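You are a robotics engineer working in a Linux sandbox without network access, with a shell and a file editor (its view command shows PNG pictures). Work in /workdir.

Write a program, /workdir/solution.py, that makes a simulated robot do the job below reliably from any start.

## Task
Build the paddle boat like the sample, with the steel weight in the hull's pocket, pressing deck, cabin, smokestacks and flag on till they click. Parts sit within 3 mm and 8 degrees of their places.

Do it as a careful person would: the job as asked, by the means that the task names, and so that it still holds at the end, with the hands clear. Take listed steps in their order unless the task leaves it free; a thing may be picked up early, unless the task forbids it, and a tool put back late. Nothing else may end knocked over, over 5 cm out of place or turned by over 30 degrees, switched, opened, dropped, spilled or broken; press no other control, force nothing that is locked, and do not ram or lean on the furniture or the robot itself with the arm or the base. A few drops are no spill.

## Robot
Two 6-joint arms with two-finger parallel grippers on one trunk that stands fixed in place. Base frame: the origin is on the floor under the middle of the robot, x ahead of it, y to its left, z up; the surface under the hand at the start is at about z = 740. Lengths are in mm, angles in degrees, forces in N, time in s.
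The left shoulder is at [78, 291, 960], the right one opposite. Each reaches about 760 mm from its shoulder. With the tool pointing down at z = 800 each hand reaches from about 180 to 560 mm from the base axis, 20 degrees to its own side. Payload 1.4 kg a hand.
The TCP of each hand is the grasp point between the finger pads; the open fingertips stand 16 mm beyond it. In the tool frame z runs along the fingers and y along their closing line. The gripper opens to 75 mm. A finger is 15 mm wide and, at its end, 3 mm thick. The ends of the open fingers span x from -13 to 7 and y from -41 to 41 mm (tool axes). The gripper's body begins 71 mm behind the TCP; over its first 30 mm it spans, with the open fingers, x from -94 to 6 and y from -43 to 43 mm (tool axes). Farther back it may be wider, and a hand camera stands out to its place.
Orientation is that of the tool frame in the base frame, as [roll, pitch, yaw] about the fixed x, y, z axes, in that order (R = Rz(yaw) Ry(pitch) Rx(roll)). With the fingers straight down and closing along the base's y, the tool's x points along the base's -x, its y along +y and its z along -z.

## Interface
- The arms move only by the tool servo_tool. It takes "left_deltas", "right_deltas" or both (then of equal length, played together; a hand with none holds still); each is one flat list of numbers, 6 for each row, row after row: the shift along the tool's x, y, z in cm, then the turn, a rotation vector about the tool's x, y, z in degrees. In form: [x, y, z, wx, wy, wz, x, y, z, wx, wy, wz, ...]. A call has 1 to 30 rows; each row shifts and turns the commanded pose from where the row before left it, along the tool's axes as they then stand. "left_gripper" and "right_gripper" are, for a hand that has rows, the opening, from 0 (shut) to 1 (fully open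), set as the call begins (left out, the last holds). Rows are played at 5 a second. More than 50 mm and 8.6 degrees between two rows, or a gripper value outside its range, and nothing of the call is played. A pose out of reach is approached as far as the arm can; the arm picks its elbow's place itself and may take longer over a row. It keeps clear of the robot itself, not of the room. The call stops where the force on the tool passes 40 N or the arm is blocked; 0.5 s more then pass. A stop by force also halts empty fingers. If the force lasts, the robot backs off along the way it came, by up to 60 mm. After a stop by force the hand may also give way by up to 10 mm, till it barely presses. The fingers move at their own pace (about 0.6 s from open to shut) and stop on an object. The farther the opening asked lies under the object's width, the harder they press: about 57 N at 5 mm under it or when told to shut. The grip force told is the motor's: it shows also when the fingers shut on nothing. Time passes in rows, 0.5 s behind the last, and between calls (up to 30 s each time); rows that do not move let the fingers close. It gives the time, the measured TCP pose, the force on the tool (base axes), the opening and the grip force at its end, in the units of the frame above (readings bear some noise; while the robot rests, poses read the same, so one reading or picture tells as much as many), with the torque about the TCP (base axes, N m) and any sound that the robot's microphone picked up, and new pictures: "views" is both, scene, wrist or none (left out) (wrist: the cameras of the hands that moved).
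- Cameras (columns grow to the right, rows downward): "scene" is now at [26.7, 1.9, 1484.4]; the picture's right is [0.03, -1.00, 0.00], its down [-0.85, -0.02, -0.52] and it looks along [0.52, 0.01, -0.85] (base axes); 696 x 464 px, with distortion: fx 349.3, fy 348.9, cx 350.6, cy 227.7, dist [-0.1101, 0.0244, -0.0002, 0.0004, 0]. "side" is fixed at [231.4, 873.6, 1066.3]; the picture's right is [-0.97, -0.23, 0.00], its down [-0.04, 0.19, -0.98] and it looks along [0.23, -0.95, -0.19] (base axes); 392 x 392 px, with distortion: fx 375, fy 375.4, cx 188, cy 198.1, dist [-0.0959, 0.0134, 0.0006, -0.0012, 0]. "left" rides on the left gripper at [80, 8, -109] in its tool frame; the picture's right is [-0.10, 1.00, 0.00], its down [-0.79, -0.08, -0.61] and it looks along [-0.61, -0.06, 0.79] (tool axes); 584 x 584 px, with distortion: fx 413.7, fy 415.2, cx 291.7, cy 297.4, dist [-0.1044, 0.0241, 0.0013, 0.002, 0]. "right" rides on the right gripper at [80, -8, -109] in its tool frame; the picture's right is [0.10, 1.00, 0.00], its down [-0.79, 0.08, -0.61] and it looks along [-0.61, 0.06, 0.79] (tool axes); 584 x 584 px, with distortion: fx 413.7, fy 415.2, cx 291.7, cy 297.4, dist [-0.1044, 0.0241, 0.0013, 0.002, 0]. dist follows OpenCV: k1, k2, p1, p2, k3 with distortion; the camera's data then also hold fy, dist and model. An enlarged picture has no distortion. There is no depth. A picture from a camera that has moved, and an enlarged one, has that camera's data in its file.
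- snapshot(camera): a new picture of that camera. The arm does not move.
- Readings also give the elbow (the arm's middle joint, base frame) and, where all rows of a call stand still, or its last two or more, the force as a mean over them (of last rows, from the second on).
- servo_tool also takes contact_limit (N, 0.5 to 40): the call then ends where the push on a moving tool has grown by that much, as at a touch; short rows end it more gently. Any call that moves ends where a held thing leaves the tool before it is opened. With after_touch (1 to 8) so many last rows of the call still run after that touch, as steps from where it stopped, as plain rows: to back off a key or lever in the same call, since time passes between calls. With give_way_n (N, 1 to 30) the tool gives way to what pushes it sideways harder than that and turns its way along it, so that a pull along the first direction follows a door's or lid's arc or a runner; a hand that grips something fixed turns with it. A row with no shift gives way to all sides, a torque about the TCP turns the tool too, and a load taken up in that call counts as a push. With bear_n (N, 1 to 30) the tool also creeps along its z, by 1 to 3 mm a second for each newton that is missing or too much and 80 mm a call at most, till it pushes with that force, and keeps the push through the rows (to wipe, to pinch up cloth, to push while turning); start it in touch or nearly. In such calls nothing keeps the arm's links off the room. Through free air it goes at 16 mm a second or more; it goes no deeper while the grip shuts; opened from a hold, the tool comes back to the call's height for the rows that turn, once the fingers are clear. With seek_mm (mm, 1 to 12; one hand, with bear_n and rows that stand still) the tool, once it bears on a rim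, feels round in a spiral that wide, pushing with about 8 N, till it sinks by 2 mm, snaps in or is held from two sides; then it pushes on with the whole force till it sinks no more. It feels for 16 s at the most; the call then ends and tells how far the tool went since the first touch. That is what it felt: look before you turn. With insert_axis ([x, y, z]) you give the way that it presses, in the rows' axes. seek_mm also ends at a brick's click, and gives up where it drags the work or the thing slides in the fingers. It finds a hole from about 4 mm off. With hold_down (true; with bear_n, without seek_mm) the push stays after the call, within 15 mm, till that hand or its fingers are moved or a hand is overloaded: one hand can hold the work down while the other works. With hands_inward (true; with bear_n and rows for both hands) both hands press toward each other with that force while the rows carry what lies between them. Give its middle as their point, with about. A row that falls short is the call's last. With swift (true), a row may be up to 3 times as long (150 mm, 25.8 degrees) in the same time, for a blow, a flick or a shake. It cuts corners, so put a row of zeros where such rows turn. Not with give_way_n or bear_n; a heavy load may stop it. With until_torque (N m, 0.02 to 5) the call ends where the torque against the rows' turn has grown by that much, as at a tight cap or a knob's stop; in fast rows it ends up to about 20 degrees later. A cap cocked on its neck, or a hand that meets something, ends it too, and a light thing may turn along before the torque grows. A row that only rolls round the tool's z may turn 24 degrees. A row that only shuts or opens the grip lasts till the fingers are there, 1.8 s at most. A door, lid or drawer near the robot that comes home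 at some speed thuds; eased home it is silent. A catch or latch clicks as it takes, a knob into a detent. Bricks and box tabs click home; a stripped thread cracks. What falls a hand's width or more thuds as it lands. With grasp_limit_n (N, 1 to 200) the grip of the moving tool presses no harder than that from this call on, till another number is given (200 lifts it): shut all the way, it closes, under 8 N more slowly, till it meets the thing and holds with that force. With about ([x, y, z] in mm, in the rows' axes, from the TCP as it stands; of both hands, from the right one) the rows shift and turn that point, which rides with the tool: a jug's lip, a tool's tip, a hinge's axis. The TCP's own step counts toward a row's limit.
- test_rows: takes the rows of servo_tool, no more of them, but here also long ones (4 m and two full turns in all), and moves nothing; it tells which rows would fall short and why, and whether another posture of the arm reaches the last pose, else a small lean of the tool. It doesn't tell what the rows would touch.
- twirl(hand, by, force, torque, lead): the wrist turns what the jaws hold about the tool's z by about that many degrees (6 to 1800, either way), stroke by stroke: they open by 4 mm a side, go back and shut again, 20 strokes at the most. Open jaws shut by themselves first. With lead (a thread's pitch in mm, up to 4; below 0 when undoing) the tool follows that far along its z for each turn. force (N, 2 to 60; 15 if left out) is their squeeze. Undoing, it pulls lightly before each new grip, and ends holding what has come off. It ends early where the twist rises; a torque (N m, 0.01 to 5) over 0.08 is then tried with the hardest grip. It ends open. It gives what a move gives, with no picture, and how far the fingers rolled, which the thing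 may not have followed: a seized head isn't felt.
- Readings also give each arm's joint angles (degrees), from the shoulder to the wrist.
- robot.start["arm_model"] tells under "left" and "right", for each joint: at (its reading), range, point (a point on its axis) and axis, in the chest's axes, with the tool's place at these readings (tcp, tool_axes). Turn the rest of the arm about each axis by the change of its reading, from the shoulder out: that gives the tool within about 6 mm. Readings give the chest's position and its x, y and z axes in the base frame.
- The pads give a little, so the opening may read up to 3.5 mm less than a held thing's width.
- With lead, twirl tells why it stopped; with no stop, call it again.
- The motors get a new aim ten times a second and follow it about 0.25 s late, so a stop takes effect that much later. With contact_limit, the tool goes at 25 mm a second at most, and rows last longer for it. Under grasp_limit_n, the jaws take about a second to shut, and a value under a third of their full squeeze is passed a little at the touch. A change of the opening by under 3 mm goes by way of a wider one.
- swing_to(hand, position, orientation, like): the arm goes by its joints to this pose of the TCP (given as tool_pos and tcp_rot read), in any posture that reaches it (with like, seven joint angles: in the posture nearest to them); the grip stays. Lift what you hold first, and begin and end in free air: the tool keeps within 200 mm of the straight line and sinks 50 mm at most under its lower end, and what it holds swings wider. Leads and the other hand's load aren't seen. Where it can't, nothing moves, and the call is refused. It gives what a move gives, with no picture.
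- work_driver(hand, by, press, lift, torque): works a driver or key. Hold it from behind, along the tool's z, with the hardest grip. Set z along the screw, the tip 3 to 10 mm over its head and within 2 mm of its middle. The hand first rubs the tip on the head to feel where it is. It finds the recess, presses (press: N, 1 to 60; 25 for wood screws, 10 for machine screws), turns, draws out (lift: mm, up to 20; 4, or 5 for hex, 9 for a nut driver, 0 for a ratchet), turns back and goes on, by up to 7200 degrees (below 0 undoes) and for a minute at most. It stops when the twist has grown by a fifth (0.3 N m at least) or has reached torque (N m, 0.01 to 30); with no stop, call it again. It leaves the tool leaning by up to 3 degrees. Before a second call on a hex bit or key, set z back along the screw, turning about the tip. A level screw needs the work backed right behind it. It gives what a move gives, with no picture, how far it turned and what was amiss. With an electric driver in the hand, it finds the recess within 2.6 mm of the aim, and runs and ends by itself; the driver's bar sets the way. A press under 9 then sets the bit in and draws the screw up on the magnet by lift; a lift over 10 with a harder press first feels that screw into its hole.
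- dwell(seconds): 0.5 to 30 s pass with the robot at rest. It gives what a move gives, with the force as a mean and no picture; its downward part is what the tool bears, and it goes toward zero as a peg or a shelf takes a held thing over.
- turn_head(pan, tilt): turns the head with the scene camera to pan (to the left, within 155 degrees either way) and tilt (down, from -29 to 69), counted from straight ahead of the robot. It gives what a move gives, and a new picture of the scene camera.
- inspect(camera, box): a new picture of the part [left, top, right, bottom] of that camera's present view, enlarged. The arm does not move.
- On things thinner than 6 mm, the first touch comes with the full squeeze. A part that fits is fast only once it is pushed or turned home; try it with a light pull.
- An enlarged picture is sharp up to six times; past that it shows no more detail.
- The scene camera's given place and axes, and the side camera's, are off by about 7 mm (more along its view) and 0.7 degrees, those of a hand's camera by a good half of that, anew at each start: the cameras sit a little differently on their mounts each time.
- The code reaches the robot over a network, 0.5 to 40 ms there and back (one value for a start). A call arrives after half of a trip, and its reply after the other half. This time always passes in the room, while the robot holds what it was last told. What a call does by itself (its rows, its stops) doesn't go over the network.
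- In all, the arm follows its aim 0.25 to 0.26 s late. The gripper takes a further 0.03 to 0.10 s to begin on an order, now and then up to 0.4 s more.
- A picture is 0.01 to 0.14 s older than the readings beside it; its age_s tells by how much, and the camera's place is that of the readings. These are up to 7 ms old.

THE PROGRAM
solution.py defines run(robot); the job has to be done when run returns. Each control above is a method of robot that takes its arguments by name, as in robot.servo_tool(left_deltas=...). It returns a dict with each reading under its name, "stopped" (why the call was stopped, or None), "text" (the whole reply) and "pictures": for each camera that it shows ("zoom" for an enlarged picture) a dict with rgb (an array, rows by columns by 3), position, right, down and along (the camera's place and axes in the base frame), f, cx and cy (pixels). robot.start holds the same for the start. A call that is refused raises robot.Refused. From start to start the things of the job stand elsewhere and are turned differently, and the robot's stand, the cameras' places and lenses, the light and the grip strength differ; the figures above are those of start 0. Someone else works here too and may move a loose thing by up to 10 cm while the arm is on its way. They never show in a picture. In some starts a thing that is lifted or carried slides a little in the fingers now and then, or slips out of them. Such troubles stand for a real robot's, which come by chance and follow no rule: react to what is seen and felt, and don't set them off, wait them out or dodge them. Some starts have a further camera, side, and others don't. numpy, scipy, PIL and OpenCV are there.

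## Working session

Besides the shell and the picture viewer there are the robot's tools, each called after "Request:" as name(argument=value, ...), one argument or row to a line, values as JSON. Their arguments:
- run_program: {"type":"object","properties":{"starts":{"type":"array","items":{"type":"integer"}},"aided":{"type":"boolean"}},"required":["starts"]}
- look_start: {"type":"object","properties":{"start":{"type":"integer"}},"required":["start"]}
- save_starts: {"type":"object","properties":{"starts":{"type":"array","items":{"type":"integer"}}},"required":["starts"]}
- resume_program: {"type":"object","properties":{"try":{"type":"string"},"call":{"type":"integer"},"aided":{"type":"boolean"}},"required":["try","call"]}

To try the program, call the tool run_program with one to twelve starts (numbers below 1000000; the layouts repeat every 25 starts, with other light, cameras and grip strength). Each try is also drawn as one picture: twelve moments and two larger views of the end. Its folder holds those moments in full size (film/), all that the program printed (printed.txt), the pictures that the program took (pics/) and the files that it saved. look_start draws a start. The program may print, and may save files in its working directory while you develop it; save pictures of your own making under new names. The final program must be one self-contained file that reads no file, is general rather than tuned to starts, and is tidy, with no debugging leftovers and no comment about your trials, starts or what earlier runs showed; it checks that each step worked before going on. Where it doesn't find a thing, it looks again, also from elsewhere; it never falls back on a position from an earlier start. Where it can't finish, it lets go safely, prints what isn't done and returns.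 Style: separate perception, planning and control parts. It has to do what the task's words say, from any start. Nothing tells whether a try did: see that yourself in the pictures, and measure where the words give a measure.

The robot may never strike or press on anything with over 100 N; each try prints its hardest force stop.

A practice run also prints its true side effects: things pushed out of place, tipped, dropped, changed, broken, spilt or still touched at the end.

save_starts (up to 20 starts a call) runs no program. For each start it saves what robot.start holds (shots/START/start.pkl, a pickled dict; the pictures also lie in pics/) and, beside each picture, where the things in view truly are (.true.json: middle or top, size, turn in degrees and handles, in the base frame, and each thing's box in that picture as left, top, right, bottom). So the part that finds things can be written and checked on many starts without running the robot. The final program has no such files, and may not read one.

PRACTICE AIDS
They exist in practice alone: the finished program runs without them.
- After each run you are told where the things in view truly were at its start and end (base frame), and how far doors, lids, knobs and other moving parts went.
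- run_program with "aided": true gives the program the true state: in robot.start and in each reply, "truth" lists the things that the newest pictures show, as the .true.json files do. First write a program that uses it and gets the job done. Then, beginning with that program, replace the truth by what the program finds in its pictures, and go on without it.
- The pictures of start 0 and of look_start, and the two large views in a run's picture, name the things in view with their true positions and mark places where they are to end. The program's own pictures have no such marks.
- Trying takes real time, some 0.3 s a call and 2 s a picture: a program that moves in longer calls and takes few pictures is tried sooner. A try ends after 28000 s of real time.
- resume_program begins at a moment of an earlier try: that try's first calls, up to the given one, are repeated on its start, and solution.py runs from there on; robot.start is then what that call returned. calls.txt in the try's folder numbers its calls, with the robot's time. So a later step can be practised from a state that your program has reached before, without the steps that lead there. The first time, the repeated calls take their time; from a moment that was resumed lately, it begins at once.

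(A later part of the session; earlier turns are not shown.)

```bash
cd /workdir && cat dev/models.py dev/shapes.py
```

```text
from dataclasses import dataclass
from shapes import *

# All places are in the hull's frame: origin on the board under its middle, x to the bow, y away from the robot.
BOARD_HEIGHT = 752.0
BOARD, TABLE = (-371.0, 383.0, -135.0, 119.5), (-393.0, 490.0, -178.0, 170.0)
TABLE_TOP = -12.0
STAND = (-400.0, 157.0, -385.0, 385.0, 865.0, 915.0)    # the robot's own plate, in the base frame
SAMPLE = shift(249.0, 70.0)
HALF_OUTLINE = np.array([(-77, 21), (-69, 29), (23, 29), (51, 21), (71, 8), (77, 2)], float)
OUTLINE = np.vstack([HALF_OUTLINE * [1, -1], HALF_OUTLINE[::-1]])
AXLE_X = -19.0


def hull_shape():
    shape, inner = Shape(3.0), inset(OUTLINE, 3.0)
    foot, floor, notch, flare, top = 0.6, 3.4, 16.6, 25.0, 27.6
    shape.slab(OUTLINE, foot, floor, BLUE)
    shape.rim(OUTLINE, foot, BLUE, up=-1.0)
    shape.corners(OUTLINE, foot, top, BLUE)
    shape.rim(inner, floor, BLUE, outward=-1.0)
    for a, b, c, d in zip(OUTLINE, np.roll(OUTLINE, -1, 0), np.roll(inner, -1, 0), inner):
        normal = np.array([b[1] - a[1], a[0] - b[0], 0])
        if a[1] != b[1]:
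            shape.slab([a, b, c, d], foot, top, BLUE)
            shape.edge([*a, top], [*b, top], [0, 0, 1], normal, BLUE)
            shape.edge([*d, top], [*c, top], [0, 0, 1], -normal, BLUE)
            continue
        shape.slab(rectangle(AXLE_X - 4, AXLE_X + 4, a[1], d[1]), foot, notch, BLUE)
        for ends in ((a, d), (b, c)):
            side = np.sign(ends[0][0] - AXLE_X)
            cut = [(AXLE_X + 7.3 * side, top), (AXLE_X + 4 * side, flare), (AXLE_X + 4 * side, notch), (AXLE_X, notch)]
            shape.solid([[x, end[1], z] for end in ends
                         for x, z in cut[:2] + [(cut[1][0], foot), (end[0], foot), (end[0], top)]], BLUE)
            for end, facing in zip(ends, (normal, -normal)):
                for (x0, z0), (x1, z1) in zip([(end[0], top)] + cut, cut):
                    shape.edge([x0, end[1], z0], [x1, end[1], z1], [side * (z1 - z0), 0, side * (x0 - x1)], facing, BLUE)
    bracket = np.array([(23.4, -12.4), (23.4, 12.4), (12.3, 12.4), (12.3, 9.7), (20.7, 9.7), (20.7, -9.7),
                        (12.3, -9.7), (12.3, -12.4)])
    for side in (-1, 1):
        shape.rim(bracket * side + [AXLE_X, 0], 7.3, BLUE)
        for wall in (rectangle(20.7, 23.4, -12.4, 12.4), rectangle(12.3, 20.7, 9.7, 12.4), rectangle(12.3, 20.7, -12.4, -9.7)):
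            shape.slab(wall * side + [AXLE_X, 0], foot, 7.3, BLUE)
        shape.slab(rectangle(77.5, 84, -14, 14) * side, 0, 8, WOOD)
        for x in (-56, 14):
            shape.slab(rectangle(x - 9, x + 9, 29.5 * side, 36.5 * side), 0, 8, WOOD)
    return shape.done()


def weight_shape():
    shape = Shape()
    corners = np.array([(x, y, z) for x in (-1, 1) for y in (-1, 1) for z in (-1, 1)])
    shape.polyhedron(np.vstack([corners * ((20, 9, 5.5) - 0.6 * bevel) for bevel in 1 - np.eye(3)]), STEEL)
    return shape.done()


def axle_shape():
    shape = Shape(2.5)
    shape.lathe([(3, -32), (3, 32)], STEEL, turn(0, -90), sides=16)
    for end in (turn(0, -90), turn(0, 90)):
        shape.lathe([(18, 32), (18, 34)], RED, end, sides=32)
        shape.lathe([(18, 44), (18, 46)], RED, end, sides=32)
        shape.solid(apply(end, [[16 * np.cos(a), 16 * np.sin(a), z] for a in np.arange(8) * np.pi / 4 for z in (32, 46)]), RED)
    return shape.done()


def deck_shape():
    shape = Shape(3.0)
    shape.prism(OUTLINE, -2, 0, WHITE)
    shape.slab(inset(OUTLINE, 3.5), -6, -2, WHITE)
    shape.prism(rectangle(-28.8, 14.8, -13.9, 13.9), 0, 11.7, WHITE, rooted=True)
    shape.lathe(peg(3.9, 0, 17.7, (1.1, 1.5)), WHITE, shift(-59), rooted=True, sides=16)
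    shape.lathe(peg(3.0, 0, 8.8, (1.1, 1.5)), WHITE, shift(45), rooted=True, sides=16)
    return shape.done()


def ring_shape():
    shape = Shape()
    shape.lathe([(12, -5), (14, -3), (14, 3), (12, 5), (7.5, 5), (5.5, 3), (5.5, -3), (7.5, -5)], ORANGE, hollow=True, sides=32)
    return shape.done()


def cabin_shape():
    shape = Shape(2.5)
    shape.prism(rectangle(-25.9, 25.9, -18, 18), 0.4, 21.8, YELLOW)
    shape.prism(rectangle(-28, 28, -20, 20), 21.8, 23.7, YELLOW)
    for side in (-1, 1):
        shape.lathe(peg(3.9, 23.7, 32.2, (1.15, 2.1)), YELLOW, shift(15 * side), rooted=True, sides=12)
        for x in (-14, 0, 14):
            shape.disc(shift(x, 18.4 * side, 13.1) @ turn(0, -90 * side), 4.65, NAVY)
        for y in (-7, 7):
            shape.disc(shift(26.3 * side, y, 13.1) @ turn(1, 90 * side), 4.65, NAVY)
    return shape.done()


def stack_shape():
    shape = Shape()
    shape.lathe([(8.9, 0.1), (8.9, 21.9)], RED, sides=32)
    shape.lathe([(9.47, 21.9), (9.47, 26.7), (9.1, 27.05)], BLACK, sides=32)
    return shape.done()


def flag_shape():
    shape = Shape()
    shape.lathe([(8.05, 0.1), (8.05, 14.9)], WHITE)
    shape.lathe(peg(2.0, 14.9, 47, (0.8, 1.0)), WHITE, rooted=True, sides=16)
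    shape.polyhedron([[x, y, z] for y in (-1, 1) for x, z in ((1.5, 29.1), (1.5, 45.1), (21.3, 38.1))], GREEN)
    return shape.done()


def fittings_shape():
    """The low things that are fixed to the board, and the next kit's board."""
    shape = Shape()
    shape.slab(rectangle(TABLE[0] - 60, TABLE[0], *BOARD[2:]), TABLE_TOP, 0, WOOD)
    for x in (-296, -272):
        shape.slab(rectangle(x - 2.5, x + 2.5, -97, -3), 0, 3, WOOD)
    shape.slab(rectangle(272, 279, -63, -56), 0, 7, WOOD)
    shape.slab(rectangle(233, 305, -1, 17), 0, 0.2, WHITE)
    return shape.done()


# A finger's sections along the tool's z: z, front x, back x, and inner and outer y beyond half the opening.
FINGER = np.array([(-60, 8.3, -92.8, 2.8, 23.6), (-50, 7.9, -66.1, 2.1, 21.4), (-35, 7.5, -46.9, 1.2, 15.5),
                   (-20, 7.3, -35.2, 0.76, 9.2), (-8, 6.8, -25.4, 0.3, 5.75), (2, 6.9, -17.3, -0.1, 4.2),
                   (10, 7.0, -10.6, 0.0, 2.7), (15.8, 5.7, -5.1, 0.0, 2.5)])


def finger_shape(side):
    shape = Shape()
    rings = [np.array([[front, side * inner, z], [front, side * outer, z], [back, side * outer, z], [back, side * inner, z]])
             for z, front, back, inner, outer in FINGER]
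    for a, b in zip(rings, rings[1:]):
        shape.solid(np.vstack([a, b]), GREY)
        faces = [np.array([a[k - 1], a[k], b[k], b[k - 1]]) for k in range(4)]
        normals = [np.cross(f[2] - f[0], f[3] - f[1]) for f in faces]
        normals = [n * np.sign(n @ (f.mean(0) - np.vstack([a, b]).mean(0))) for n, f in zip(normals, faces)]
        for k in range(4):
            shape.edge(a[k], b[k], normals[k], normals[(k + 1) % 4], GREY, count=6)
            if b is rings[-1]:
                shape.edge(b[k - 1], b[k], normals[k], [0, 0, 1], GREY, count=3)
    return shape.done()


def carriage_shape():
    shape = Shape()
    shape.slab(rectangle(-95, 11, -70, 70), -105, -57, GREY)
    return shape.done()


def turns(axis, step):
    return [turn(axis, a) for a in range(0, 360, step)]


UPRIGHT = np.eye(4)


@dataclass(eq=False)
class Hold:
    """A place on a part for the two pads, described with the part turned as it lies."""
    headings: tuple     # of the closing line, from y
    width: float
    band: tuple         # the heights between which the pads touch
    tips: float         # the height that the fingertips reach down to
    at: tuple = (0, 0)
    cost: float = 0.0
    firm: bool = True   # false where the hold only serves to move the part to a better place
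    rest: np.ndarray = None


@dataclass(eq=False)
class Kind:
    """What the parts of one kind share."""
    name: str
    shape: Shape
    twins: np.ndarray               # the turns that leave it the same
    rests: tuple = (UPRIGHT,)       # the ways in which it can lie
    folds: int = 1                  # how often its outline repeats in a full turn when upright; 0 if it is round
    spot: tuple = ()                # the colour that it is found by, and the middle of that colour
    areas: tuple = ()               # the least and the most of that colour that shows, in square millimetres
    faces: tuple = ()               # for pale parts: rest, outline and middle of the face that is then on top
    tries: int = 3                  # how many guesses at a sighting are worth refining
    blur: float = 0.4               # how wide its edges look
    holds: tuple = ()
    skews: tuple = (0,)             # how far it may be left to the shutting pads to turn it
    lean_limit: float = 0.0         # how far it may lean when let go, and still fall into its rest
    lead: float = 0.0               # the depth of its fit
    play: float = 0.8               # how far off it may come to its fit
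    hover: float = 5.0              # how far over its fit it is lined up
    chamfered: bool = True
    clicks: bool = False
    axis: int = None                # the axis that it is round about, if any

    def headings(self, rest):
        folds = self.folds if rest is UPRIGHT else 1
        return range(0, 360 // folds, 15) if folds else [0]

    def lean(self, M):
        """The angle between a pose and the nearest way to lie flat."""
        ups = np.array([rest[2, :3] for rest in self.rests]) @ self.twins[:, :3, :3]
        return np.degrees(np.arccos(min(1.0, (ups @ M[2, :3]).max())))


def both(first, second):
    return np.array([a @ b for a in first for b in second])


ALL_ROUND = tuple(range(0, 360, 15))
HULL, FITTINGS, CARRIAGE = hull_shape(), fittings_shape(), carriage_shape()
FINGERS = {side: finger_shape(side) for side in (-1, 1)}
ON_EDGE, ON_END, LYING_DOWN = turn(0, 90), turn(1, 85), turn(1, 88.7)
FALLEN_FLAG = tuple(turn(1, 90) @ turn(2, a) for a in (-70, 70, 180))
WEIGHT = Kind("steel weight", weight_shape(), both(turns(2, 180), turns(0, 180)), (UPRIGHT, ON_EDGE), 2, tries=4, blur=1.2,
              faces=((UPRIGHT, rectangle(-20, 20, -9, 9), (0, 0, 5.5)), (ON_EDGE, rectangle(-20, 20, -5.5, 5.5), (0, 9, 0))),
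              holds=(Hold((0,), 18, (-5.5, 5.5), -2.5),
                     Hold((90,), 40, (-5.5, 5.5), 0.7, cost=0.5),
                     Hold((90,), 40, (-5.5, 5.5), -3.0, cost=0.3),
                     Hold((90,), 40, (-9, 9), 0.0, cost=0.5, firm=False, rest=ON_EDGE),
                     Hold((0,), 11, (-9, 9), 0.0, cost=0.5, firm=False, rest=ON_EDGE)),
              skews=(0, -15, 15, -30, 30), lean_limit=40.0, lead=4.0, play=1.1, chamfered=False)
AXLE = Kind("paddle wheel axle", axle_shape(), both(turns(2, 180), turns(1, 10)), spot=(RED, (0, 39, 0)), areas=(250, 1500),
            tries=2, holds=(Hold((90,), 6, (-1, 1), -3.8), Hold((90,), 36, (-2, 2), -6.0, (0, 39), 4.0)), lead=25.6, play=1.6, axis=1)
DECK = Kind("deck", deck_shape(), UPRIGHT[None], faces=((UPRIGHT, OUTLINE, (0, 0, 0)),),
            holds=(Hold((0, 180), 28, (0, 11), 2.6, (-7, 0)),
                   Hold((90, 270), 44, (0, 11), 2.6, (-7, 0)),
                   Hold(ALL_ROUND, 8, (0, 16), 3.0, (-59, 0), 2.5, False),
                   Hold(ALL_ROUND, 6, (0, 7), 1.8, (45, 0), 3.5, False)),
            lean_limit=30.0, lead=4.0, hover=9.0, clicks=True)
RING = Kind("life ring", ring_shape(), both(turns(0, 180), turns(2, 15)), folds=0, spot=(ORANGE, (0, 0, 0)), areas=(150, 1100),
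            holds=(Hold((0,), 28, (-3, 3), -2.4), Hold((0,), 28, (-3, 3), -0.5, cost=0.8)),
            lean_limit=30.0, lead=18.0, play=1.4, axis=2)
CABIN = Kind("cabin", cabin_shape(), np.array(turns(2, 180)), (UPRIGHT, turn(0, 85), ON_END), 2,
             spot=(YELLOW, (0, 0, 14)), areas=(500, 4000),
             holds=(Hold((0,), 40, (21, 24), 11.0),
                    Hold((90,), 56, (21, 24), 13.0, cost=0.3),
                    Hold(ALL_ROUND, 8, (24, 30), 26.0, (15, 0), 2.5, False),
                    Hold((90, 270), 56, (-18, 18), 0.0, (0, -20), 1.0, False, turn(0, 85)),
                    Hold((0, 180), 40, (-26, 26), 8.0, (20, 0), 1.0, False, ON_END)),
             lean_limit=25.0, lead=12.0, clicks=True)
STACK = Kind("smokestack", stack_shape(), np.array(turns(2, 15)), (UPRIGHT, LYING_DOWN), 0, spot=(RED, (0, 0, 10)), areas=(25, 600),
             holds=(Hold((0,), 19, (0, 27), 9.0),
                    Hold((0,), 19, (0, 27), 16.0, cost=0.4),
                    Hold((0, 180), 19, (-2, 2), -4.5, (20, 0), 1.0, False, LYING_DOWN),
                    Hold((90, 270), 27, (-8, 8), 0.0, (13.5, 0), 1.5, False, LYING_DOWN)),
             lean_limit=15.0, lead=8.5, clicks=True, axis=2)
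FLAG = Kind("flag", flag_shape(), UPRIGHT[None], (UPRIGHT,) + FALLEN_FLAG, spot=(GREEN, (8, 0, 37.5)), areas=(8, 260), tries=8,
            holds=(Hold(ALL_ROUND, 16, (0, 15), 3.0),
                   Hold(ALL_ROUND, 16, (0, 15), 7.5, cost=0.8),
                   *(Hold((0, 180), 16, (-2, 2), -4.0, (x, 0), 1.0, False, rest) for rest in FALLEN_FLAG for x in (9, 13))),
            lean_limit=15.0, lead=9.0, clicks=True)
DECK_TOP, ROOF_TOP = 30.0, 54.0
BUILD_ORDER = [(WEIGHT, shift(AXLE_X, 0, 8.5)), (AXLE, shift(AXLE_X, 0, 20)), (DECK, shift(z=DECK_TOP)),
               (RING, shift(-59, 0, DECK_TOP + 5)), (CABIN, shift(-7, 0, DECK_TOP)), (STACK, shift(-22, 0, ROOF_TOP)),
               (STACK, shift(8, 0, ROOF_TOP)), (FLAG, shift(45, 0, DECK_TOP))]
SAMPLE_BOAT = merged([(HULL, SAMPLE)] + [(kind.shape, SAMPLE @ seat) for kind, seat in BUILD_ORDER[1:]])
EMPTY_HULL = Kind("hull", HULL, UPRIGHT[None], spot=(BLUE, (-5, 0, 14)), areas=(3000, 13000))
from functools import cached_property, lru_cache
import numpy as np
from scipy.spatial import ConvexHull
from geom import *

COLOURS = ("blue", "yellow", "red", "orange", "green", "black", "navy", "white", "steel", "wood", "grey")
BLUE, YELLOW, RED, ORANGE, GREEN, BLACK, NAVY, WHITE, STEEL, WOOD, GREY = range(len(COLOURS))


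class Shape:
    """A thing as convex solids, which hide what lies behind them, and as points on its edges."""

    def __init__(self, spacing=2.0):
        self.spacing = spacing
        self.solids, self._edges = [], []

    def solid(self, corners, colour):
        corners = np.asarray(corners, float)
        hull = ConvexHull(corners)
        planes = hull.equations[np.unique(hull.equations.round(4), axis=0, return_index=True)[1]]
        corners = corners[hull.vertices]
        centre = (corners.min(0) + corners.max(0)) / 2
        self.solids.append((planes, corners, colour, centre, np.linalg.norm(corners - centre, axis=1).max()))

    def edge(self, a, b, normal_a, normal_b, colour, mark=False, count=None):
        """An edge between two faces; a mark is one that shows even where they lie flush."""
        a, b = np.asarray(a, float), np.asarray(b, float)
        length = np.linalg.norm(b - a)
        count = count or max(1, round(length / self.spacing))
        for t in (np.arange(count) + 0.5) / count:
            self._edges.append(np.r_[a + t * (b - a), (b - a) / length, unit(normal_a), unit(normal_b),
                                     colour, mark, length / count])

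    def rim(self, outline, z, colour, up=1.0, outward=1.0):
        """The edges of a level, counter-clockwise outline between a level face and upright walls."""
        for a, b in zip(outline, np.roll(outline, -1, 0)):
            self.edge([*a, z], [*b, z], [0, 0, up], outward * np.array([b[1] - a[1], a[0] - b[0], 0]), colour)

    def corners(self, outline, low, high, colour):
        for a, b, c in zip(np.roll(outline, 1, 0), outline, np.roll(outline, -1, 0)):
            self.edge([*b, low], [*b, high], [b[1] - a[1], a[0] - b[0], 0], [c[1] - b[1], b[0] - c[0], 0], colour)

    def slab(self, outline, low, high, colour):
        self.solid([[*p, z] for p in outline for z in (low, high)], colour)

    def prism(self, outline, low, high, colour, rooted=False):
        """An upright convex prism; a rooted one grows out of a face below it."""
        self.slab(outline, low, high, colour)
        self.rim(outline, high, colour)
        self.rim(outline, low, colour, up=1.0 if rooted else -1.0)
        self.corners(outline, low, high, colour)

    def lathe(self, profile, colour, place=np.eye(4), rooted=False, hollow=False, sides=24):
        """A round body from its convex (radius, height) profile, bottom to top, or round the section of a ring."""
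        profile = np.asarray(profile, float)
        R = place[:3, :3]
        angles = np.arange(sides + 1) * 2 * np.pi / sides
        swell = 2 / (1 + np.cos(np.pi / sides))

        def at(p, a, k=1.0):
            return apply(place, [k * p[0] * np.cos(a), k * p[0] * np.sin(a), p[1]])

        def facing(n, a):
            return R @ [n[0] * np.cos(a), n[0] * np.sin(a), n[1]]

        steps = np.diff(np.vstack([profile, profile[:1]]) if hollow else profile, axis=0)
        normals = list(unit(np.c_[steps[:, 1], -steps[:, 0]]))
        around = normals[-1:] + normals if hollow else [(0, 1.0 if rooted else -1.0)] + normals + [(0, 1.0)]
        half = np.pi / sides
        for i, p in enumerate(profile):
            for a in angles[:-1]:
                k = 1 / np.cos(half)
                self.edge(at(p, a - half, k), at(p, a + half, k), facing(around[i], a), facing(around[i + 1], a), colour, count=1)
                if i < len(steps) and abs(normals[i][0]) > 0.1:
                    self.edge(at(p, a, swell), at(p + steps[i], a, swell), facing(normals[i], a - half),
                              facing(normals[i], a + half), colour)
        if hollow:
            for i in range(0, sides, 2):
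                self.solid([at(p, a) for p in profile for a in angles[i:i + 3]], colour)
        else:
            self.solid([at(p, a) for p in profile for a in angles[:-1]], colour)

    def polyhedron(self, corners, colour):
        """A convex body with all its sharp edges."""
        corners = np.asarray(corners, float)
        self.solid(corners, colour)
        hull = ConvexHull(corners)
        for i, others in enumerate(hull.neighbors):
            for j in others[others > i]:
                na, nb = hull.equations[i, :3], hull.equations[j, :3]
                if na @ nb < 0.9999:
                    a, b = corners[np.intersect1d(hull.simplices[i], hull.simplices[j])]
                    self.edge(a, b, na, nb, colour)

    def disc(self, place, radius, colour):
        """A round spot of colour on a face."""
        ring = [apply(place, [radius * np.cos(a), radius * np.sin(a), 0]) for a in np.arange(13) * np.pi / 6]
        for a, b in zip(ring, ring[1:]):
            self.edge(a, b, place[:3, 2], place[:3, 2], colour, mark=True, count=1)
        self.solid([p + h * place[:3, 2] for p in ring[:-1] for h in (-0.2, 0.05)], colour)

    def add(self, other, place, edged=True):
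        for _, corners, colour, _, _ in other.solids:
            self.solid(apply(place, corners), colour)
        edges = np.array(other._edges if edged else []).reshape(-1, 15)
        edges[:, :12] = (edges[:, :12].reshape(-1, 3) @ place[:3, :3].T).reshape(-1, 12)
        edges[:, :3] += place[:3, 3]
        self._edges += list(edges)

    def done(self):
        E = np.array(self._edges).reshape(-1, 15)
        self.points, self.tangents, self.normal_a, self.normal_b = E[:, :3], E[:, 3:6], E[:, 6:9], E[:, 9:12]
        self.colours, self.lengths = E[:, 12].astype(int), E[:, 14]
        self.sharp = (E[:, 13] > 0) | ((self.normal_a * self.normal_b).sum(1) < 0.8)
        self.vertices = np.vstack([s[1] for s in self.solids])
        self.low, self.high = self.vertices.min(0), self.vertices.max(0)
        self.centre = (self.low + self.high) / 2
        self.radius = np.linalg.norm(self.vertices - self.centre, axis=1).max()
        self.centres, self.radii = np.array([s[3] for s in self.solids]), np.array([s[4] for s in self.solids])
        return self

    def cast(self, origin, rays):
        """How far each unit ray goes till it meets the shape, and the colour that it meets."""
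        depth, colour = np.full(len(rays), np.inf), np.full(len(rays), -1)
        towards = self.centres - origin
        near = (towards ** 2).sum(1) - (rays @ towards.T) ** 2 < self.radii ** 2
        for k in np.flatnonzero(near.any(0)):
            planes, index = self.solids[k][0], np.flatnonzero(near[:, k])
            slope = rays[index] @ planes[:, :3].T
            t = -(planes[:, :3] @ origin + planes[:, 3]) / np.where(np.abs(slope) < 1e-9, 1e-9, slope)
            enter, leave = np.where(slope < 0, t, -np.inf).max(1), np.where(slope < 0, np.inf, t).min(1)
            hit = (enter < leave) & (enter > 0) & (enter < depth[index])
            depth[index[hit]], colour[index[hit]] = enter[hit], self.solids[k][2]
        return depth, colour

    @cached_property
    def skin(self):
        """Points all over the surface, about 2 mm apart."""
        points = []
        for solid in self.solids:
            for triangle in solid[1][ConvexHull(solid[1]).simplices]:
                sides = np.linalg.norm(np.roll(triangle, 1, 0) - np.roll(triangle, 2, 0), axis=1)
                tip, a, b = np.roll(triangle, -sides.argmin(), 0)
                u, v = np.meshgrid(*[np.linspace(0, 1, int(n / 1.8) + 2) for n in (sides.max(), sides.min())])
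                points.append((tip + u[..., None] * (a - tip + v[..., None] * (b - a))).reshape(-1, 3))
        return thinned(np.vstack([self.vertices] + points), 2.0)


def thinned(points, spacing):
    cells = np.floor(points / spacing).astype(np.int64) @ [1, 4096, 4096 ** 2]
    return points[np.unique(cells, return_index=True)[1]]


def merged(pieces):
    """One shape out of pieces: each a shape, its place and, if given, whether its edges are to be matched."""
    whole = Shape()
    for piece in pieces:
        whole.add(*piece)
    return whole.done()


def rectangle(x0, x1, y0, y1):
    return np.array([[x0, y0], [x1, y0], [x1, y1], [x0, y1]], float)


def inset(outline, by):
    """A counter-clockwise outline moved inward."""
    steps = np.roll(outline, -1, 0) - outline
    after = unit(np.c_[-steps[:, 1], steps[:, 0]])
    before = np.roll(after, 1, 0)
    return outline + by * (before + after) / (1 + (before * after).sum(1))[:, None]


def peg(radius, low, high, bevel):
    return [(radius, low), (radius, high - bevel[1]), (radius - bevel[0], high)]
```

```bash
cd /workdir && cat dev/see.py; cat ed.py lg.sh t18.py ov.py
```

```text
from scene import *


def whiteness(rgb):
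    """The colour cast of a picture, from its pale pixels."""
    pixels = rgb[::4, ::4].reshape(-1, 3).astype(float)
    top, low = pixels.max(1), pixels.min(1)
    saturation = (top - low) / (top + low + 1)
    lit = (low > 70) & (top < 250)
    if lit.sum() < 50:
        return np.ones(3)
    pale = pixels[lit & (saturation <= max(0.14, np.percentile(saturation[lit], 15)))]
    return np.median(pale / pale.mean(1, keepdims=True), axis=0)


def mosaic(tiles):
    """Joins enlarged pictures from one viewpoint into one picture's data."""
    pictures = [Picture(tile) for tile in tiles]
    along = unit(sum(p.reported[:3, 2] for p in pictures))
    right = unit(np.cross(pictures[0].reported[:3, 1], along))
    axes = np.array([right, np.cross(along, right), along]).T
    f = float(np.median([p.f for p in pictures]))
    warps = [np.diag([f, f, 1.0]) @ axes.T @ p.reported[:3, :3]
             @ np.linalg.inv([[p.f, 0, p.centre[0]], [0, p.f, p.centre[1]], [0, 0, 1]]) for p in pictures]
    corners = np.vstack([cv2.perspectiveTransform(rectangle(0, p.size[0], 0, p.size[1])[None], warp)[0]
                         for p, warp in zip(pictures, warps)])
    low = corners.min(0)
    size = tuple(int(n) for n in corners.max(0) - low)
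    total = np.zeros((size[1], size[0], 4), np.float32)
    for p, warp in zip(pictures, warps):
        fade = np.outer(*[np.clip(np.minimum(np.arange(n), np.arange(n)[::-1]) / 25.0, 0.001, 1) for n in p.size[::-1]])
        layer = np.dstack([p.rgb * fade[..., None], fade]).astype(np.float32)
        total += cv2.warpPerspective(layer, np.array([[1, 0, -low[0]], [0, 1, -low[1]], [0, 0, 1]]) @ warp, size)
    return dict(rgb=(total[..., :3] / np.maximum(total[..., 3:], 1e-6)).astype(np.uint8), f=f,
                cx=PIXEL_ORIGIN - low[0], cy=PIXEL_ORIGIN - low[1], position=tiles[0]["position"],
                right=axes[:, 0], down=axes[:, 1], along=along)


def outlines(picture, bodies, grow=0):
    """The pixels that the bodies cover."""
    mask = np.zeros(picture.size[::-1], np.uint8)
    for body in bodies:
        M = inverse(picture.camera) @ body.place
        for solid in body.shape.solids:
            local = apply(M, solid[1])
            if local[:, 2].min() > 10:
                cv2.fillConvexPoly(mask, cv2.convexHull(picture.pixels(local).round().astype(np.int32)), 1)
    return cv2.dilate(mask, np.ones((2 * grow + 1,) * 2, np.uint8)) > 0


def on_level(picture, pixels, height):
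    """Where the rays of these pixels meet a level plane."""
    camera = picture.camera
    rays = picture.rays(pixels) @ camera[:3, :3].T
    return camera[:3, 3] + rays * ((height - camera[2, 3]) / np.minimum(rays[..., 2:], -1e-3))


def scale_at(picture, point):
    """Pixels per millimetre at a point."""
    return picture.f / np.linalg.norm(point - picture.camera[:3, 3])


class Finder:
    """Finds parts in one picture whose camera is placed. With a level given, they lie on that plane."""

    def __init__(self, picture, known, level=None):
        self.picture, self.known, self.level = picture, list(known), level
        self.masks, self.matches = {}, []

    def mask(self, colour):
        if colour not in self.masks:
            self.masks[colour] = likeness(self.picture.image, colour) > 0.5
        return self.masks[colour]

    def overlap(self, kind, poses, centre=None):
        """For each pose, how well the part's colour in the picture fills the place where it would show.

        With a blob's centre given, each pose in the list is first slid onto it."""
        picture, colour = self.picture, kind.spot[0]
        corners = picture.project(np.vstack([apply(M, kind.shape.vertices) for M in poses]))
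        low, high = corners.min(0), corners.max(0)
        low, high = np.maximum(low - 0.12 * (high - low), 0), np.minimum(high + 0.12 * (high - low), picture.size - 1)
        if (high - low).min() < 3:
            return np.zeros(len(poses))
        stride = max(1, int(np.sqrt((high - low).prod() / 2500)))
        pixels = np.stack(np.meshgrid(*[np.arange(int(a), int(b), stride) for a, b in zip(low, high)]), -1).reshape(-1, 2)
        behind, other, _ = cast(picture, self.known, pixels)
        seen = self.mask(colour)[pixels[:, 1], pixels[:, 0]]
        shares = []

        def shown(M):
            depth, met, _ = cast(picture, [Body(kind.shape, [M])], pixels)
            return (met == colour) & (depth < behind)

        for k, M in enumerate(poses):
            due = shown(M)
            if centre is not None and kind.shape.radius < 40 and due.any():
                height = apply(M, kind.spot[1])[2]
                poses[k] = shift(*(on_level(picture, centre, height) - on_level(picture, pixels[due].mean(0), height))) @ M
                due = shown(poses[k])
            counted = (other != colour) | due
            shares.append((due & seen).sum() / (((due | seen) & counted).sum() + 1.0))
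        return np.array(shares)

    def placed(self, kind, turned, point, pixel):
        """The resting poses of a turned part that put one of its points behind a pixel."""
        height = apply(turned, point)[2] - apply(turned, kind.shape.vertices)[:, 2].min()

        def behind_pixel(M, z):
            return shift(*(on_level(self.picture, pixel, z) - apply(M, point))) @ M

        start = behind_pixel(turned, height + (self.level or 0.0) - 3.0 * (self.level is None))
        return [behind_pixel(M, apply(M, point)[2]) for M in resting(kind.shape, start, self.level)]

    def colour_guesses(self, kind):
        colour, point = kind.spot
        picture = self.picture
        free = self.mask(colour) & ~outlines(picture, [b for b in self.known if any(s[2] == colour for s in b.shape.solids)], 3)
        free = cv2.morphologyEx(free.astype(np.uint8), cv2.MORPH_CLOSE, np.ones((5, 5), np.uint8))
        _, _, stats, centres = cv2.connectedComponentsWithStats(free)
        guesses = []
        for area, centre in sorted(zip(stats[1:, 4], centres[1:]), key=lambda blob: -blob[0])[:10]:
            where = on_level(picture, centre, point[2] + (self.level or 0.0))
            size = area / scale_at(picture, where) ** 2
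            if not kind.areas[0] < size < kind.areas[1] or (self.level is None and not within(TABLE, where, 10.0)):
                continue
            poses, odds = [], []
            for rest in kind.rests:
                for yaw in kind.headings(rest):
                    found = self.placed(kind, turn(2, yaw) @ rest, point, centre)
                    poses, odds = poses + found, odds + [0.05 * (rest is UPRIGHT)] * len(found)
            rating = self.overlap(kind, poses, centre)
            guesses += [poses[k] for k in np.argsort(-rating - odds)[:kind.tries] if rating[k] > 0.2]
        return guesses

    def edge_guesses(self, kind, cell=1.25):
        """Slides the outline of the part's top face over the edges in a view from straight above."""
        picture = self.picture
        area = on_level(picture, rectangle(0, picture.size[0], 0, picture.size[1]), 0.0)[:, :2]
        low = np.maximum(area.min(0), [TABLE[0], TABLE[2]]) - 15
        high = np.minimum(area.max(0), [TABLE[1], TABLE[3]]) + 15
        if (high - low).min() < 30:
            return []
        x, y = np.meshgrid(*[np.arange(a, b, cell) for a, b in zip(low, high)])
        points = np.stack([x, y, np.full_like(x, 6.0)], -1)
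        pixels = picture.project(points)
        blur = max(0.3, 0.4 * cell * scale_at(picture, points.mean((0, 1))))
        maps = pixels.astype(np.float32)
        top = cv2.remap(cv2.GaussianBlur(picture.image, (0, 0), blur), maps[..., 0], maps[..., 1], cv2.INTER_LINEAR)
        free = cv2.remap((~outlines(picture, self.known, 2)).astype(np.float32), maps[..., 0], maps[..., 1], cv2.INTER_NEAREST)
        free *= picture.inside(pixels, 4) * (top.max(2) > 25)
        shades = np.log(top + 20)
        shades = np.dstack([shades.mean(2), shades[..., 0] - shades[..., 2]])
        gx, gy = (cv2.Sobel(shades, cv2.CV_32F, *order) / 8 for order in ((1, 0), (0, 1)))
        gx, gy = (np.take_along_axis(g, np.hypot(gx, gy).argmax(2)[..., None], 2)[..., 0] for g in (gx, gy))
        steep = np.hypot(gx, gy)
        strength, facing = free * steep ** 2 / (steep ** 2 + 0.025 ** 2), np.arctan2(gy, gx)
        fields = [cv2.GaussianBlur(cv2.dilate(strength * np.cos(facing - k * np.pi / 12) ** 8, np.ones((2, 2), np.uint8)),
                                   (0, 0), 0.8) for k in range(12)]
        pale = likeness(top, kind.shape.solids[0][2]) * free
        pad = int(kind.shape.radius / cell) + 2
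        fields, pale = [np.pad(f, pad) for f in fields], np.pad(pale, pad)

        def mean_at(layers, offsets):
            steps = np.round(offsets / cell).astype(int) + pad
            return sum(f[j:j + x.shape[0], i:i + x.shape[1]] for f, (i, j) in zip(layers, steps)) / len(steps)

        guesses = []
        for rest, face, point in kind.faces:
            rim = Shape(np.ptp(face[:, 0]) / 12)
            rim.rim(face, 0, WHITE)
            rim.slab(face, 0, 1, WHITE)
            rim.done()
            best, best_yaw = np.zeros_like(x), np.zeros_like(x)
            for yaw in range(0, 360 // kind.folds, 2 + 2 * kind.folds):
                R = turn(2, yaw)[:2, :2]
                normals = rim.normal_b[:, :2] @ R.T
                bins = np.round(np.arctan2(normals[:, 1], normals[:, 0]) * 12 / np.pi).astype(int) % 12
                offsets = rim.points[:, :2] @ R.T
                rating = mean_at([fields[k] for k in bins], offsets) * mean_at([pale] * 8, 0.6 * offsets[::len(offsets) // 8][:8]) ** 2
                best_yaw[rating > best] = yaw
                best = np.maximum(best, rating)
            peaks = np.argwhere((best == cv2.dilate(best, np.ones((5, 5), np.uint8))) & (best > max(0.2, 0.5 * best.max())))
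            for j, i in sorted(peaks, key=lambda peak: -best[tuple(peak)])[:kind.tries]:
                for flip in range(0, 360, 180 * kind.folds):
                    guesses += self.placed(kind, turn(2, best_yaw[j, i] + flip) @ rest, point, pixels[j, i])
        return guesses

    def fit(self, kind, guess, spread=None, carrier=(), aside=(0, 0, 0)):
        """Refines a guess on the picture's edges and rates it from 0 to 1.

        Without a spread the part is taken to be at rest. A carried part's pose and spread are in its carrier's frame."""
        middle = apply(guess, kind.shape.centre)
        leaning = spread is None and kind.lean(guess) > 2.5
        spread = np.array(spread or (LEANING if leaning else LYING))
        pose = Pose(shift(*middle), spread)
        pose.M = shift(*(middle + aside))
        body = Body(kind.shape, [*carrier, pose, shift(*-middle) @ guess])
        where = apply(body.place, kind.shape.centre)
        scale = scale_at(self.picture, where)
        reaches = np.geomspace(max(4.0, 1.5 * max(spread[0], 1.0) * scale), max(3.0, 0.8 * scale), 3)
        near = [b for b in self.known
                if b.matched or b.shape.radius + 150 > np.linalg.norm(apply(b.place, b.shape.centre) - where)]
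        self.matches = align([self.picture], [body] + near, reaches, limit=250)
        if not self.matches or self.matches[0].body is not body:
            return Part(kind, guess, 0.0)
        score = self.matches[0].support(max(1.5, kind.blur * scale)) * min(1.0, 2.5 * self.matches[0].exposed)
        if kind.spot:
            score = max(0.5 * (score + self.overlap(kind, [body.place])[0]), score * ramp(scale, 1.5, 2.5))
        strain = untwist(inverse(pose.prior) @ pose.M)[2:5] / spread[2:5]
        return Part(kind, compose(body.chain[-2:]), score - 0.004 * max(0.0, strain @ strain - 4.0) - 0.02 * leaning)

    def find(self, kind, count=1):
        """The best sightings of a kind, apart from each other."""
        guesses = [] if count < 1 else self.colour_guesses(kind) if kind.spot else self.edge_guesses(kind)
        found = []
        for part in sorted((self.fit(kind, guess) for guess in guesses), key=lambda part: -part.score):
            if part.score > SURE and len(found) < count and all(np.linalg.norm(part.middle - p.middle) > 17 for p in found):
                found.append(part)
        self.known += [part.body() for part in found]
        return found


SURE = 0.55
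LYING, LEANING = (4.0, 4.0, 0.8, 1.0, 1.0, 10.0), (4.0, 4.0, 3.0, 7.0, 7.0, 10.0)


def place_head(data, base, boat):
    """Fits the head camera to the two boats. Returns its picture, the robot's base in the hull's frame and the fit's worth."""
    picture = Picture(data, white=whiteness(data["rgb"]))
    hull = Pose(np.eye(4), [20.0, 20.0, 2.0, 0.2, 0.2, 5.0])
    picture.chain = [hull, base, Pose(picture.reported, [7.0, 7.0, 10.0, 0.7, 0.7, 0.7])]
    bodies = [Body(shape, [UPRIGHT]) for shape in (boat, SAMPLE_BOAT)]
    scale = scale_at(picture, np.zeros(3))
    align([picture], bodies[:1], [12 * scale, 5 * scale, 2 * scale])
    matches = align([picture], bodies, [8 * scale, 4 * scale, 2 * scale])
    base, picture.chain = compose(picture.chain[:2]), [picture.camera]
    return picture, base, matches[0].support(2.0) if matches else 0.0


def recentre(picture, camera, landmarks, hand, stride=4, reach=28):
    """Turns a badly placed camera till the landmarks' colours fall on those in its picture."""
    pixels = np.stack(np.meshgrid(*[np.arange(0, n, stride) for n in picture.size]), -1)
    due = cast(picture, landmarks, pixels.reshape(-1, 2))[1].reshape(pixels.shape[:2])
    in_view = ~outlines(picture, hand)[::stride, ::stride]
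    agreement = sum(cv2.matchTemplate(np.pad((likeness(picture.image[::stride, ::stride], colour) - 0.3) * in_view, reach)
                                      .astype(np.float32), (due == colour).astype(np.float32), cv2.TM_CCORR)
                    for colour in (BLUE, RED, YELLOW))
    if (due == BLUE).any():
        middle = pixels[due == BLUE].mean(0)
        slide = (np.array(cv2.minMaxLoc(agreement)[3]) - reach) * stride
        axis = np.cross(picture.rays(middle + slide), picture.rays(middle))
        camera.M = camera.M @ frame(rotvec(axis))


def lens_pixels(lens, local):
    """Where points in a camera's frame fall in its plain, distorted picture."""
    flat = local[:, :2] / np.maximum(local[:, 2:], 1.0)
    square = np.minimum((flat ** 2).sum(1, keepdims=True), 2.0)
    return flat * (1 + lens["dist"][0] * square + lens["dist"][1] * square ** 2) * lens["f"] + [lens["cx"], lens["cy"]]
def sub(path, a, b):
    path='/workdir/dev/'+path
    s=open(path).read()
    assert s.count(a)==1,(path,a,s.count(a))
    open(path,'w').write(s.replace(a,b))
def between(path, a, b, new):
    """replace from the start of a up to the start of b"""
    path='/workdir/dev/'+path
    s=open(path).read()
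    assert s.count(a)==1,(path,a,s.count(a))
    i=s.index(a); j=s.index(b,i+1) if b else len(s)
    open(path,'w').write(s[:i]+new+s[j:])
#!/bin/bash
# lg.sh run from to [width] [exclude]
grep -v -e nudge -e "  camera" -e taken -e checkpoint -e boats -e "${5:-zzzz}" runs/$1*/log.txt -h | awk -v a=${2:-0} -v b=${3:-9999} '$1>=a && $1<=b' | sed -e 's/  */ /g' -e 's/\[ /[/g' | cut -c1-${4:-150}
import sys,glob;sys.path.insert(0,'/workdir/dev')
from task import *
def state(path):
    d=load_state('/workdir/runs/'+path);sc=d['eyes']['scene'];sc.set_built(sc.built);return sc,d['b']['arms']
if __name__=='__main__':
  for a in sys.argv[1:]:
    path,name=a.split(':');sc,arms=state(path)
    kind,seat=[s for s in sc.open_steps() if s[0].name.endswith(name)][0]
    part=[p for p in sc.loose if p.kind is kind][0];P=Planner(sc,arms,part)
    print(a,part.middle,'heading %.0f'%heading(part.pose),'lean %.0f'%kind.lean(part.pose),[apply(sc.base,arm_root(h))[:2] for h in HANDS])
    for nm,site in (('pick',P.lying(part.pose)),('seat',P.seat(seat))):
        r=P.rough_costs(site).min(2);t=P.true_costs(site)
        for h,arm in enumerate(arms):
            print('  ',nm,arm.hand,'reach',[(round(tilt_of(g.pose)),g.width) for g,c in zip(P.grips,r[h]) if c<np.inf][:30] if kind is not AXLE else np.isfinite(r[h]).sum(),'free',np.isfinite(t[h]).sum(),'best %.1f'%t[h].min())
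import cv2,glob,sys
sys.path.insert(0,'dev')
from tools0 import sheet
ims=[];run=None
for a in sys.argv[1:]:
    if '_' in a: run=a;continue
    fs=sorted(glob.glob('runs/%s*/o[0-9]*'%run),key=lambda f:abs(int(f.split('/')[-1][1:4])-int(a)));ims.append(cv2.imread(fs[0]))
sheet(ims,3 if len(ims)>4 else 2,400 if len(ims)>4 else 500)
```

```bash
cd /workdir && cp -r dev /tmp/dev_bak3 && ls runs | tail -14 && ./lg.sh 024_start113 0 9999 170 | grep -e PLAN -e SETBACK -e RESULT && ./lg.sh 024_start118 0 9999 170 | grep -e PLAN -e SETBACK -e RESULT; ls runs/024_start113/c*.pkl runs/024_start118/c*.pkl
```

```text
023_start76
023_start80
024_start101
024_start102
024_start103
024_start111
024_start112
024_start113
024_start116
024_start117
024_start118
024_start119
024_start123
024_start124
 26 49 PLAN steel weight right 1.53 final True w 18 34.00 34.00 [-207.1 -161. -6.5] tilt [14.9 15. ]
 51 85 RESULT steel weight [0.5 -0.4 1.6] 0.84 clicked False
 53 90 SETBACK no grip reaches the paddle wheel axle
 55 92 SETBACK no grip reaches the paddle wheel axle
 57 95 SETBACK no grip reaches the paddle wheel axle
 59 98 SETBACK no grip reaches the paddle wheel axle
 61 100 SETBACK no grip reaches the paddle wheel axle
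 63 103 SETBACK no grip reaches the paddle wheel axle
 65 106 SETBACK no grip reaches the paddle wheel axle
 67 109 SETBACK no grip reaches the paddle wheel axle
 69 112 SETBACK no grip reaches the paddle wheel axle
 26 50 PLAN steel weight left 2.95 final False w 40 64.00 64.00 [-59.3 -156. -3. ] tilt [14.9 35. ]
 40 77 PLAN steel weight left 2.25 final True w 40 64.00 64.00 [-33.6 -98.1 4.6] tilt [10. 10.]
 80 133 RESULT steel weight [-0.6 -0.9 1. ] 1.05 clicked False
 82 139 SETBACK no grip reaches the paddle wheel axle
 84 143 SETBACK no grip reaches the paddle wheel axle
 86 147 SETBACK no grip reaches the paddle wheel axle
 88 151 SETBACK no grip reaches the paddle wheel axle
 90 155 SETBACK no grip reaches the paddle wheel axle
 92 159 SETBACK no grip reaches the paddle wheel axle
 94 163 SETBACK no grip reaches the paddle wheel axle
 96 168 SETBACK no grip reaches the paddle wheel axle
 98 172 SETBACK no grip reaches the paddle wheel axle
runs/024_start113/c026.pkl
runs/024_start113/c051.pkl
runs/024_start113/c053.pkl
runs/024_start113/c055.pkl
runs/024_start113/c057.pkl
runs/024_start113/c059.pkl
runs/024_start113/c061.pkl
runs/024_start113/c063.pkl
runs/024_start113/c065.pkl
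runs/024_start113/c067.pkl
runs/024_start118/c026.pkl
runs/024_start118/c040.pkl
runs/024_start118/c080.pkl
runs/024_start118/c082.pkl
runs/024_start118/c084.pkl
runs/024_start118/c086.pkl
runs/024_start118/c088.pkl
runs/024_start118/c090.pkl
runs/024_start118/c092.pkl
runs/024_start118/c094.pkl
runs/024_start118/c096.pkl
```

```bash
cd /workdir && for s in 112 117 119; do echo == $s; ./lg.sh 024_start$s 0 9999 150 | grep -e PLAN -e SETBACK -e RESULT; done
```

```text
== 112
 27 51 PLAN steel weight left 5.14 final True w 18 42.00 25.00 [-268.6 -151.1 -0.2] tilt [7.4 25. ]
 60 100 SETBACK a pose is out of reach
 60 100 SETBACK a pose is out of reach
 60 100 SETBACK a pose is out of reach
 60 100 SETBACK a pose is out of reach
 60 100 SETBACK a pose is out of reach
 60 100 SETBACK a pose is out of reach
 60 100 SETBACK a pose is out of reach
 60 100 SETBACK a pose is out of reach
 60 100 SETBACK a pose is out of reach
== 117
 26 48 PLAN steel weight left 7.12 final True w 40 64.00 64.00 [-43.3 -128.8 5.5] tilt [39.9 40. ]
253 284 SETBACK the steel weight does not show in the hand
260 294 PLAN steel weight left 7.45 final True w 40 64.00 64.00 [-26.6 -89.7 21.6] tilt [40.8 40. ]
263 298 SETBACK the steel weight is not where it was
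263 298 PLAN steel weight left 7.84 final True w 40 64.00 64.00 [-21. -90.7 5.7] tilt [40.1 40. ]
300 347 SETBACK a pose is out of reach
307 359 PLAN steel weight left 8.14 final True w 40 64.00 64.00 [-37. -105.3 6.4] tilt [35.2 40. ]
326 382 SETBACK a pose is out of reach
333 395 PLAN steel weight left 8.62 final True w 40 64.00 64.00 [-36.1 -102.9 5.3] tilt [39.8 40. ]
359 428 SETBACK a pose is out of reach
366 439 PLAN steel weight left 9.03 final True w 40 64.00 64.00 [-33.8 -99.1 4.8] tilt [40. 40.]
392 477 SETBACK the steel weight does not show in the hand
399 487 PLAN steel weight left 9.41 final True w 40 64.00 64.00 [-32.7 -98.7 4.7] tilt [39.8 40. ]
425 525 SETBACK the steel weight does not show in the hand
432 537 PLAN steel weight left 9.81 final True w 40 64.00 64.00 [-33.8 -97.5 5.2] tilt [39.7 40. ]
452 568 SETBACK the steel weight does not show in the hand
452 568 SETBACK a pose is out of reach
== 119
 27 50 PLAN steel weight left 4.51 final True w 40 64.00 64.00 [95.1 -127.9 5.4] tilt [24.9 25. ]
 77 113 SETBACK the steel weight did not stay where it was put
 79 120 SETBACK no grip reaches the steel weight
 79 120 PLAN steel weight left 6.45 final False w 40 64.00 64.00 [34.4 49.3 9. ] tilt [40. 20.]
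 94 140 SETBACK the grip on the steel weight failed
 98 152 SETBACK no grip reaches the steel weight
101 163 SETBACK no grip reaches the steel weight
103 167 SETBACK no grip reaches the steel weight
105 170 SETBACK no grip reaches the steel weight
107 173 SETBACK no grip reaches the steel weight
109 176 SETBACK no grip reaches the steel weight
```

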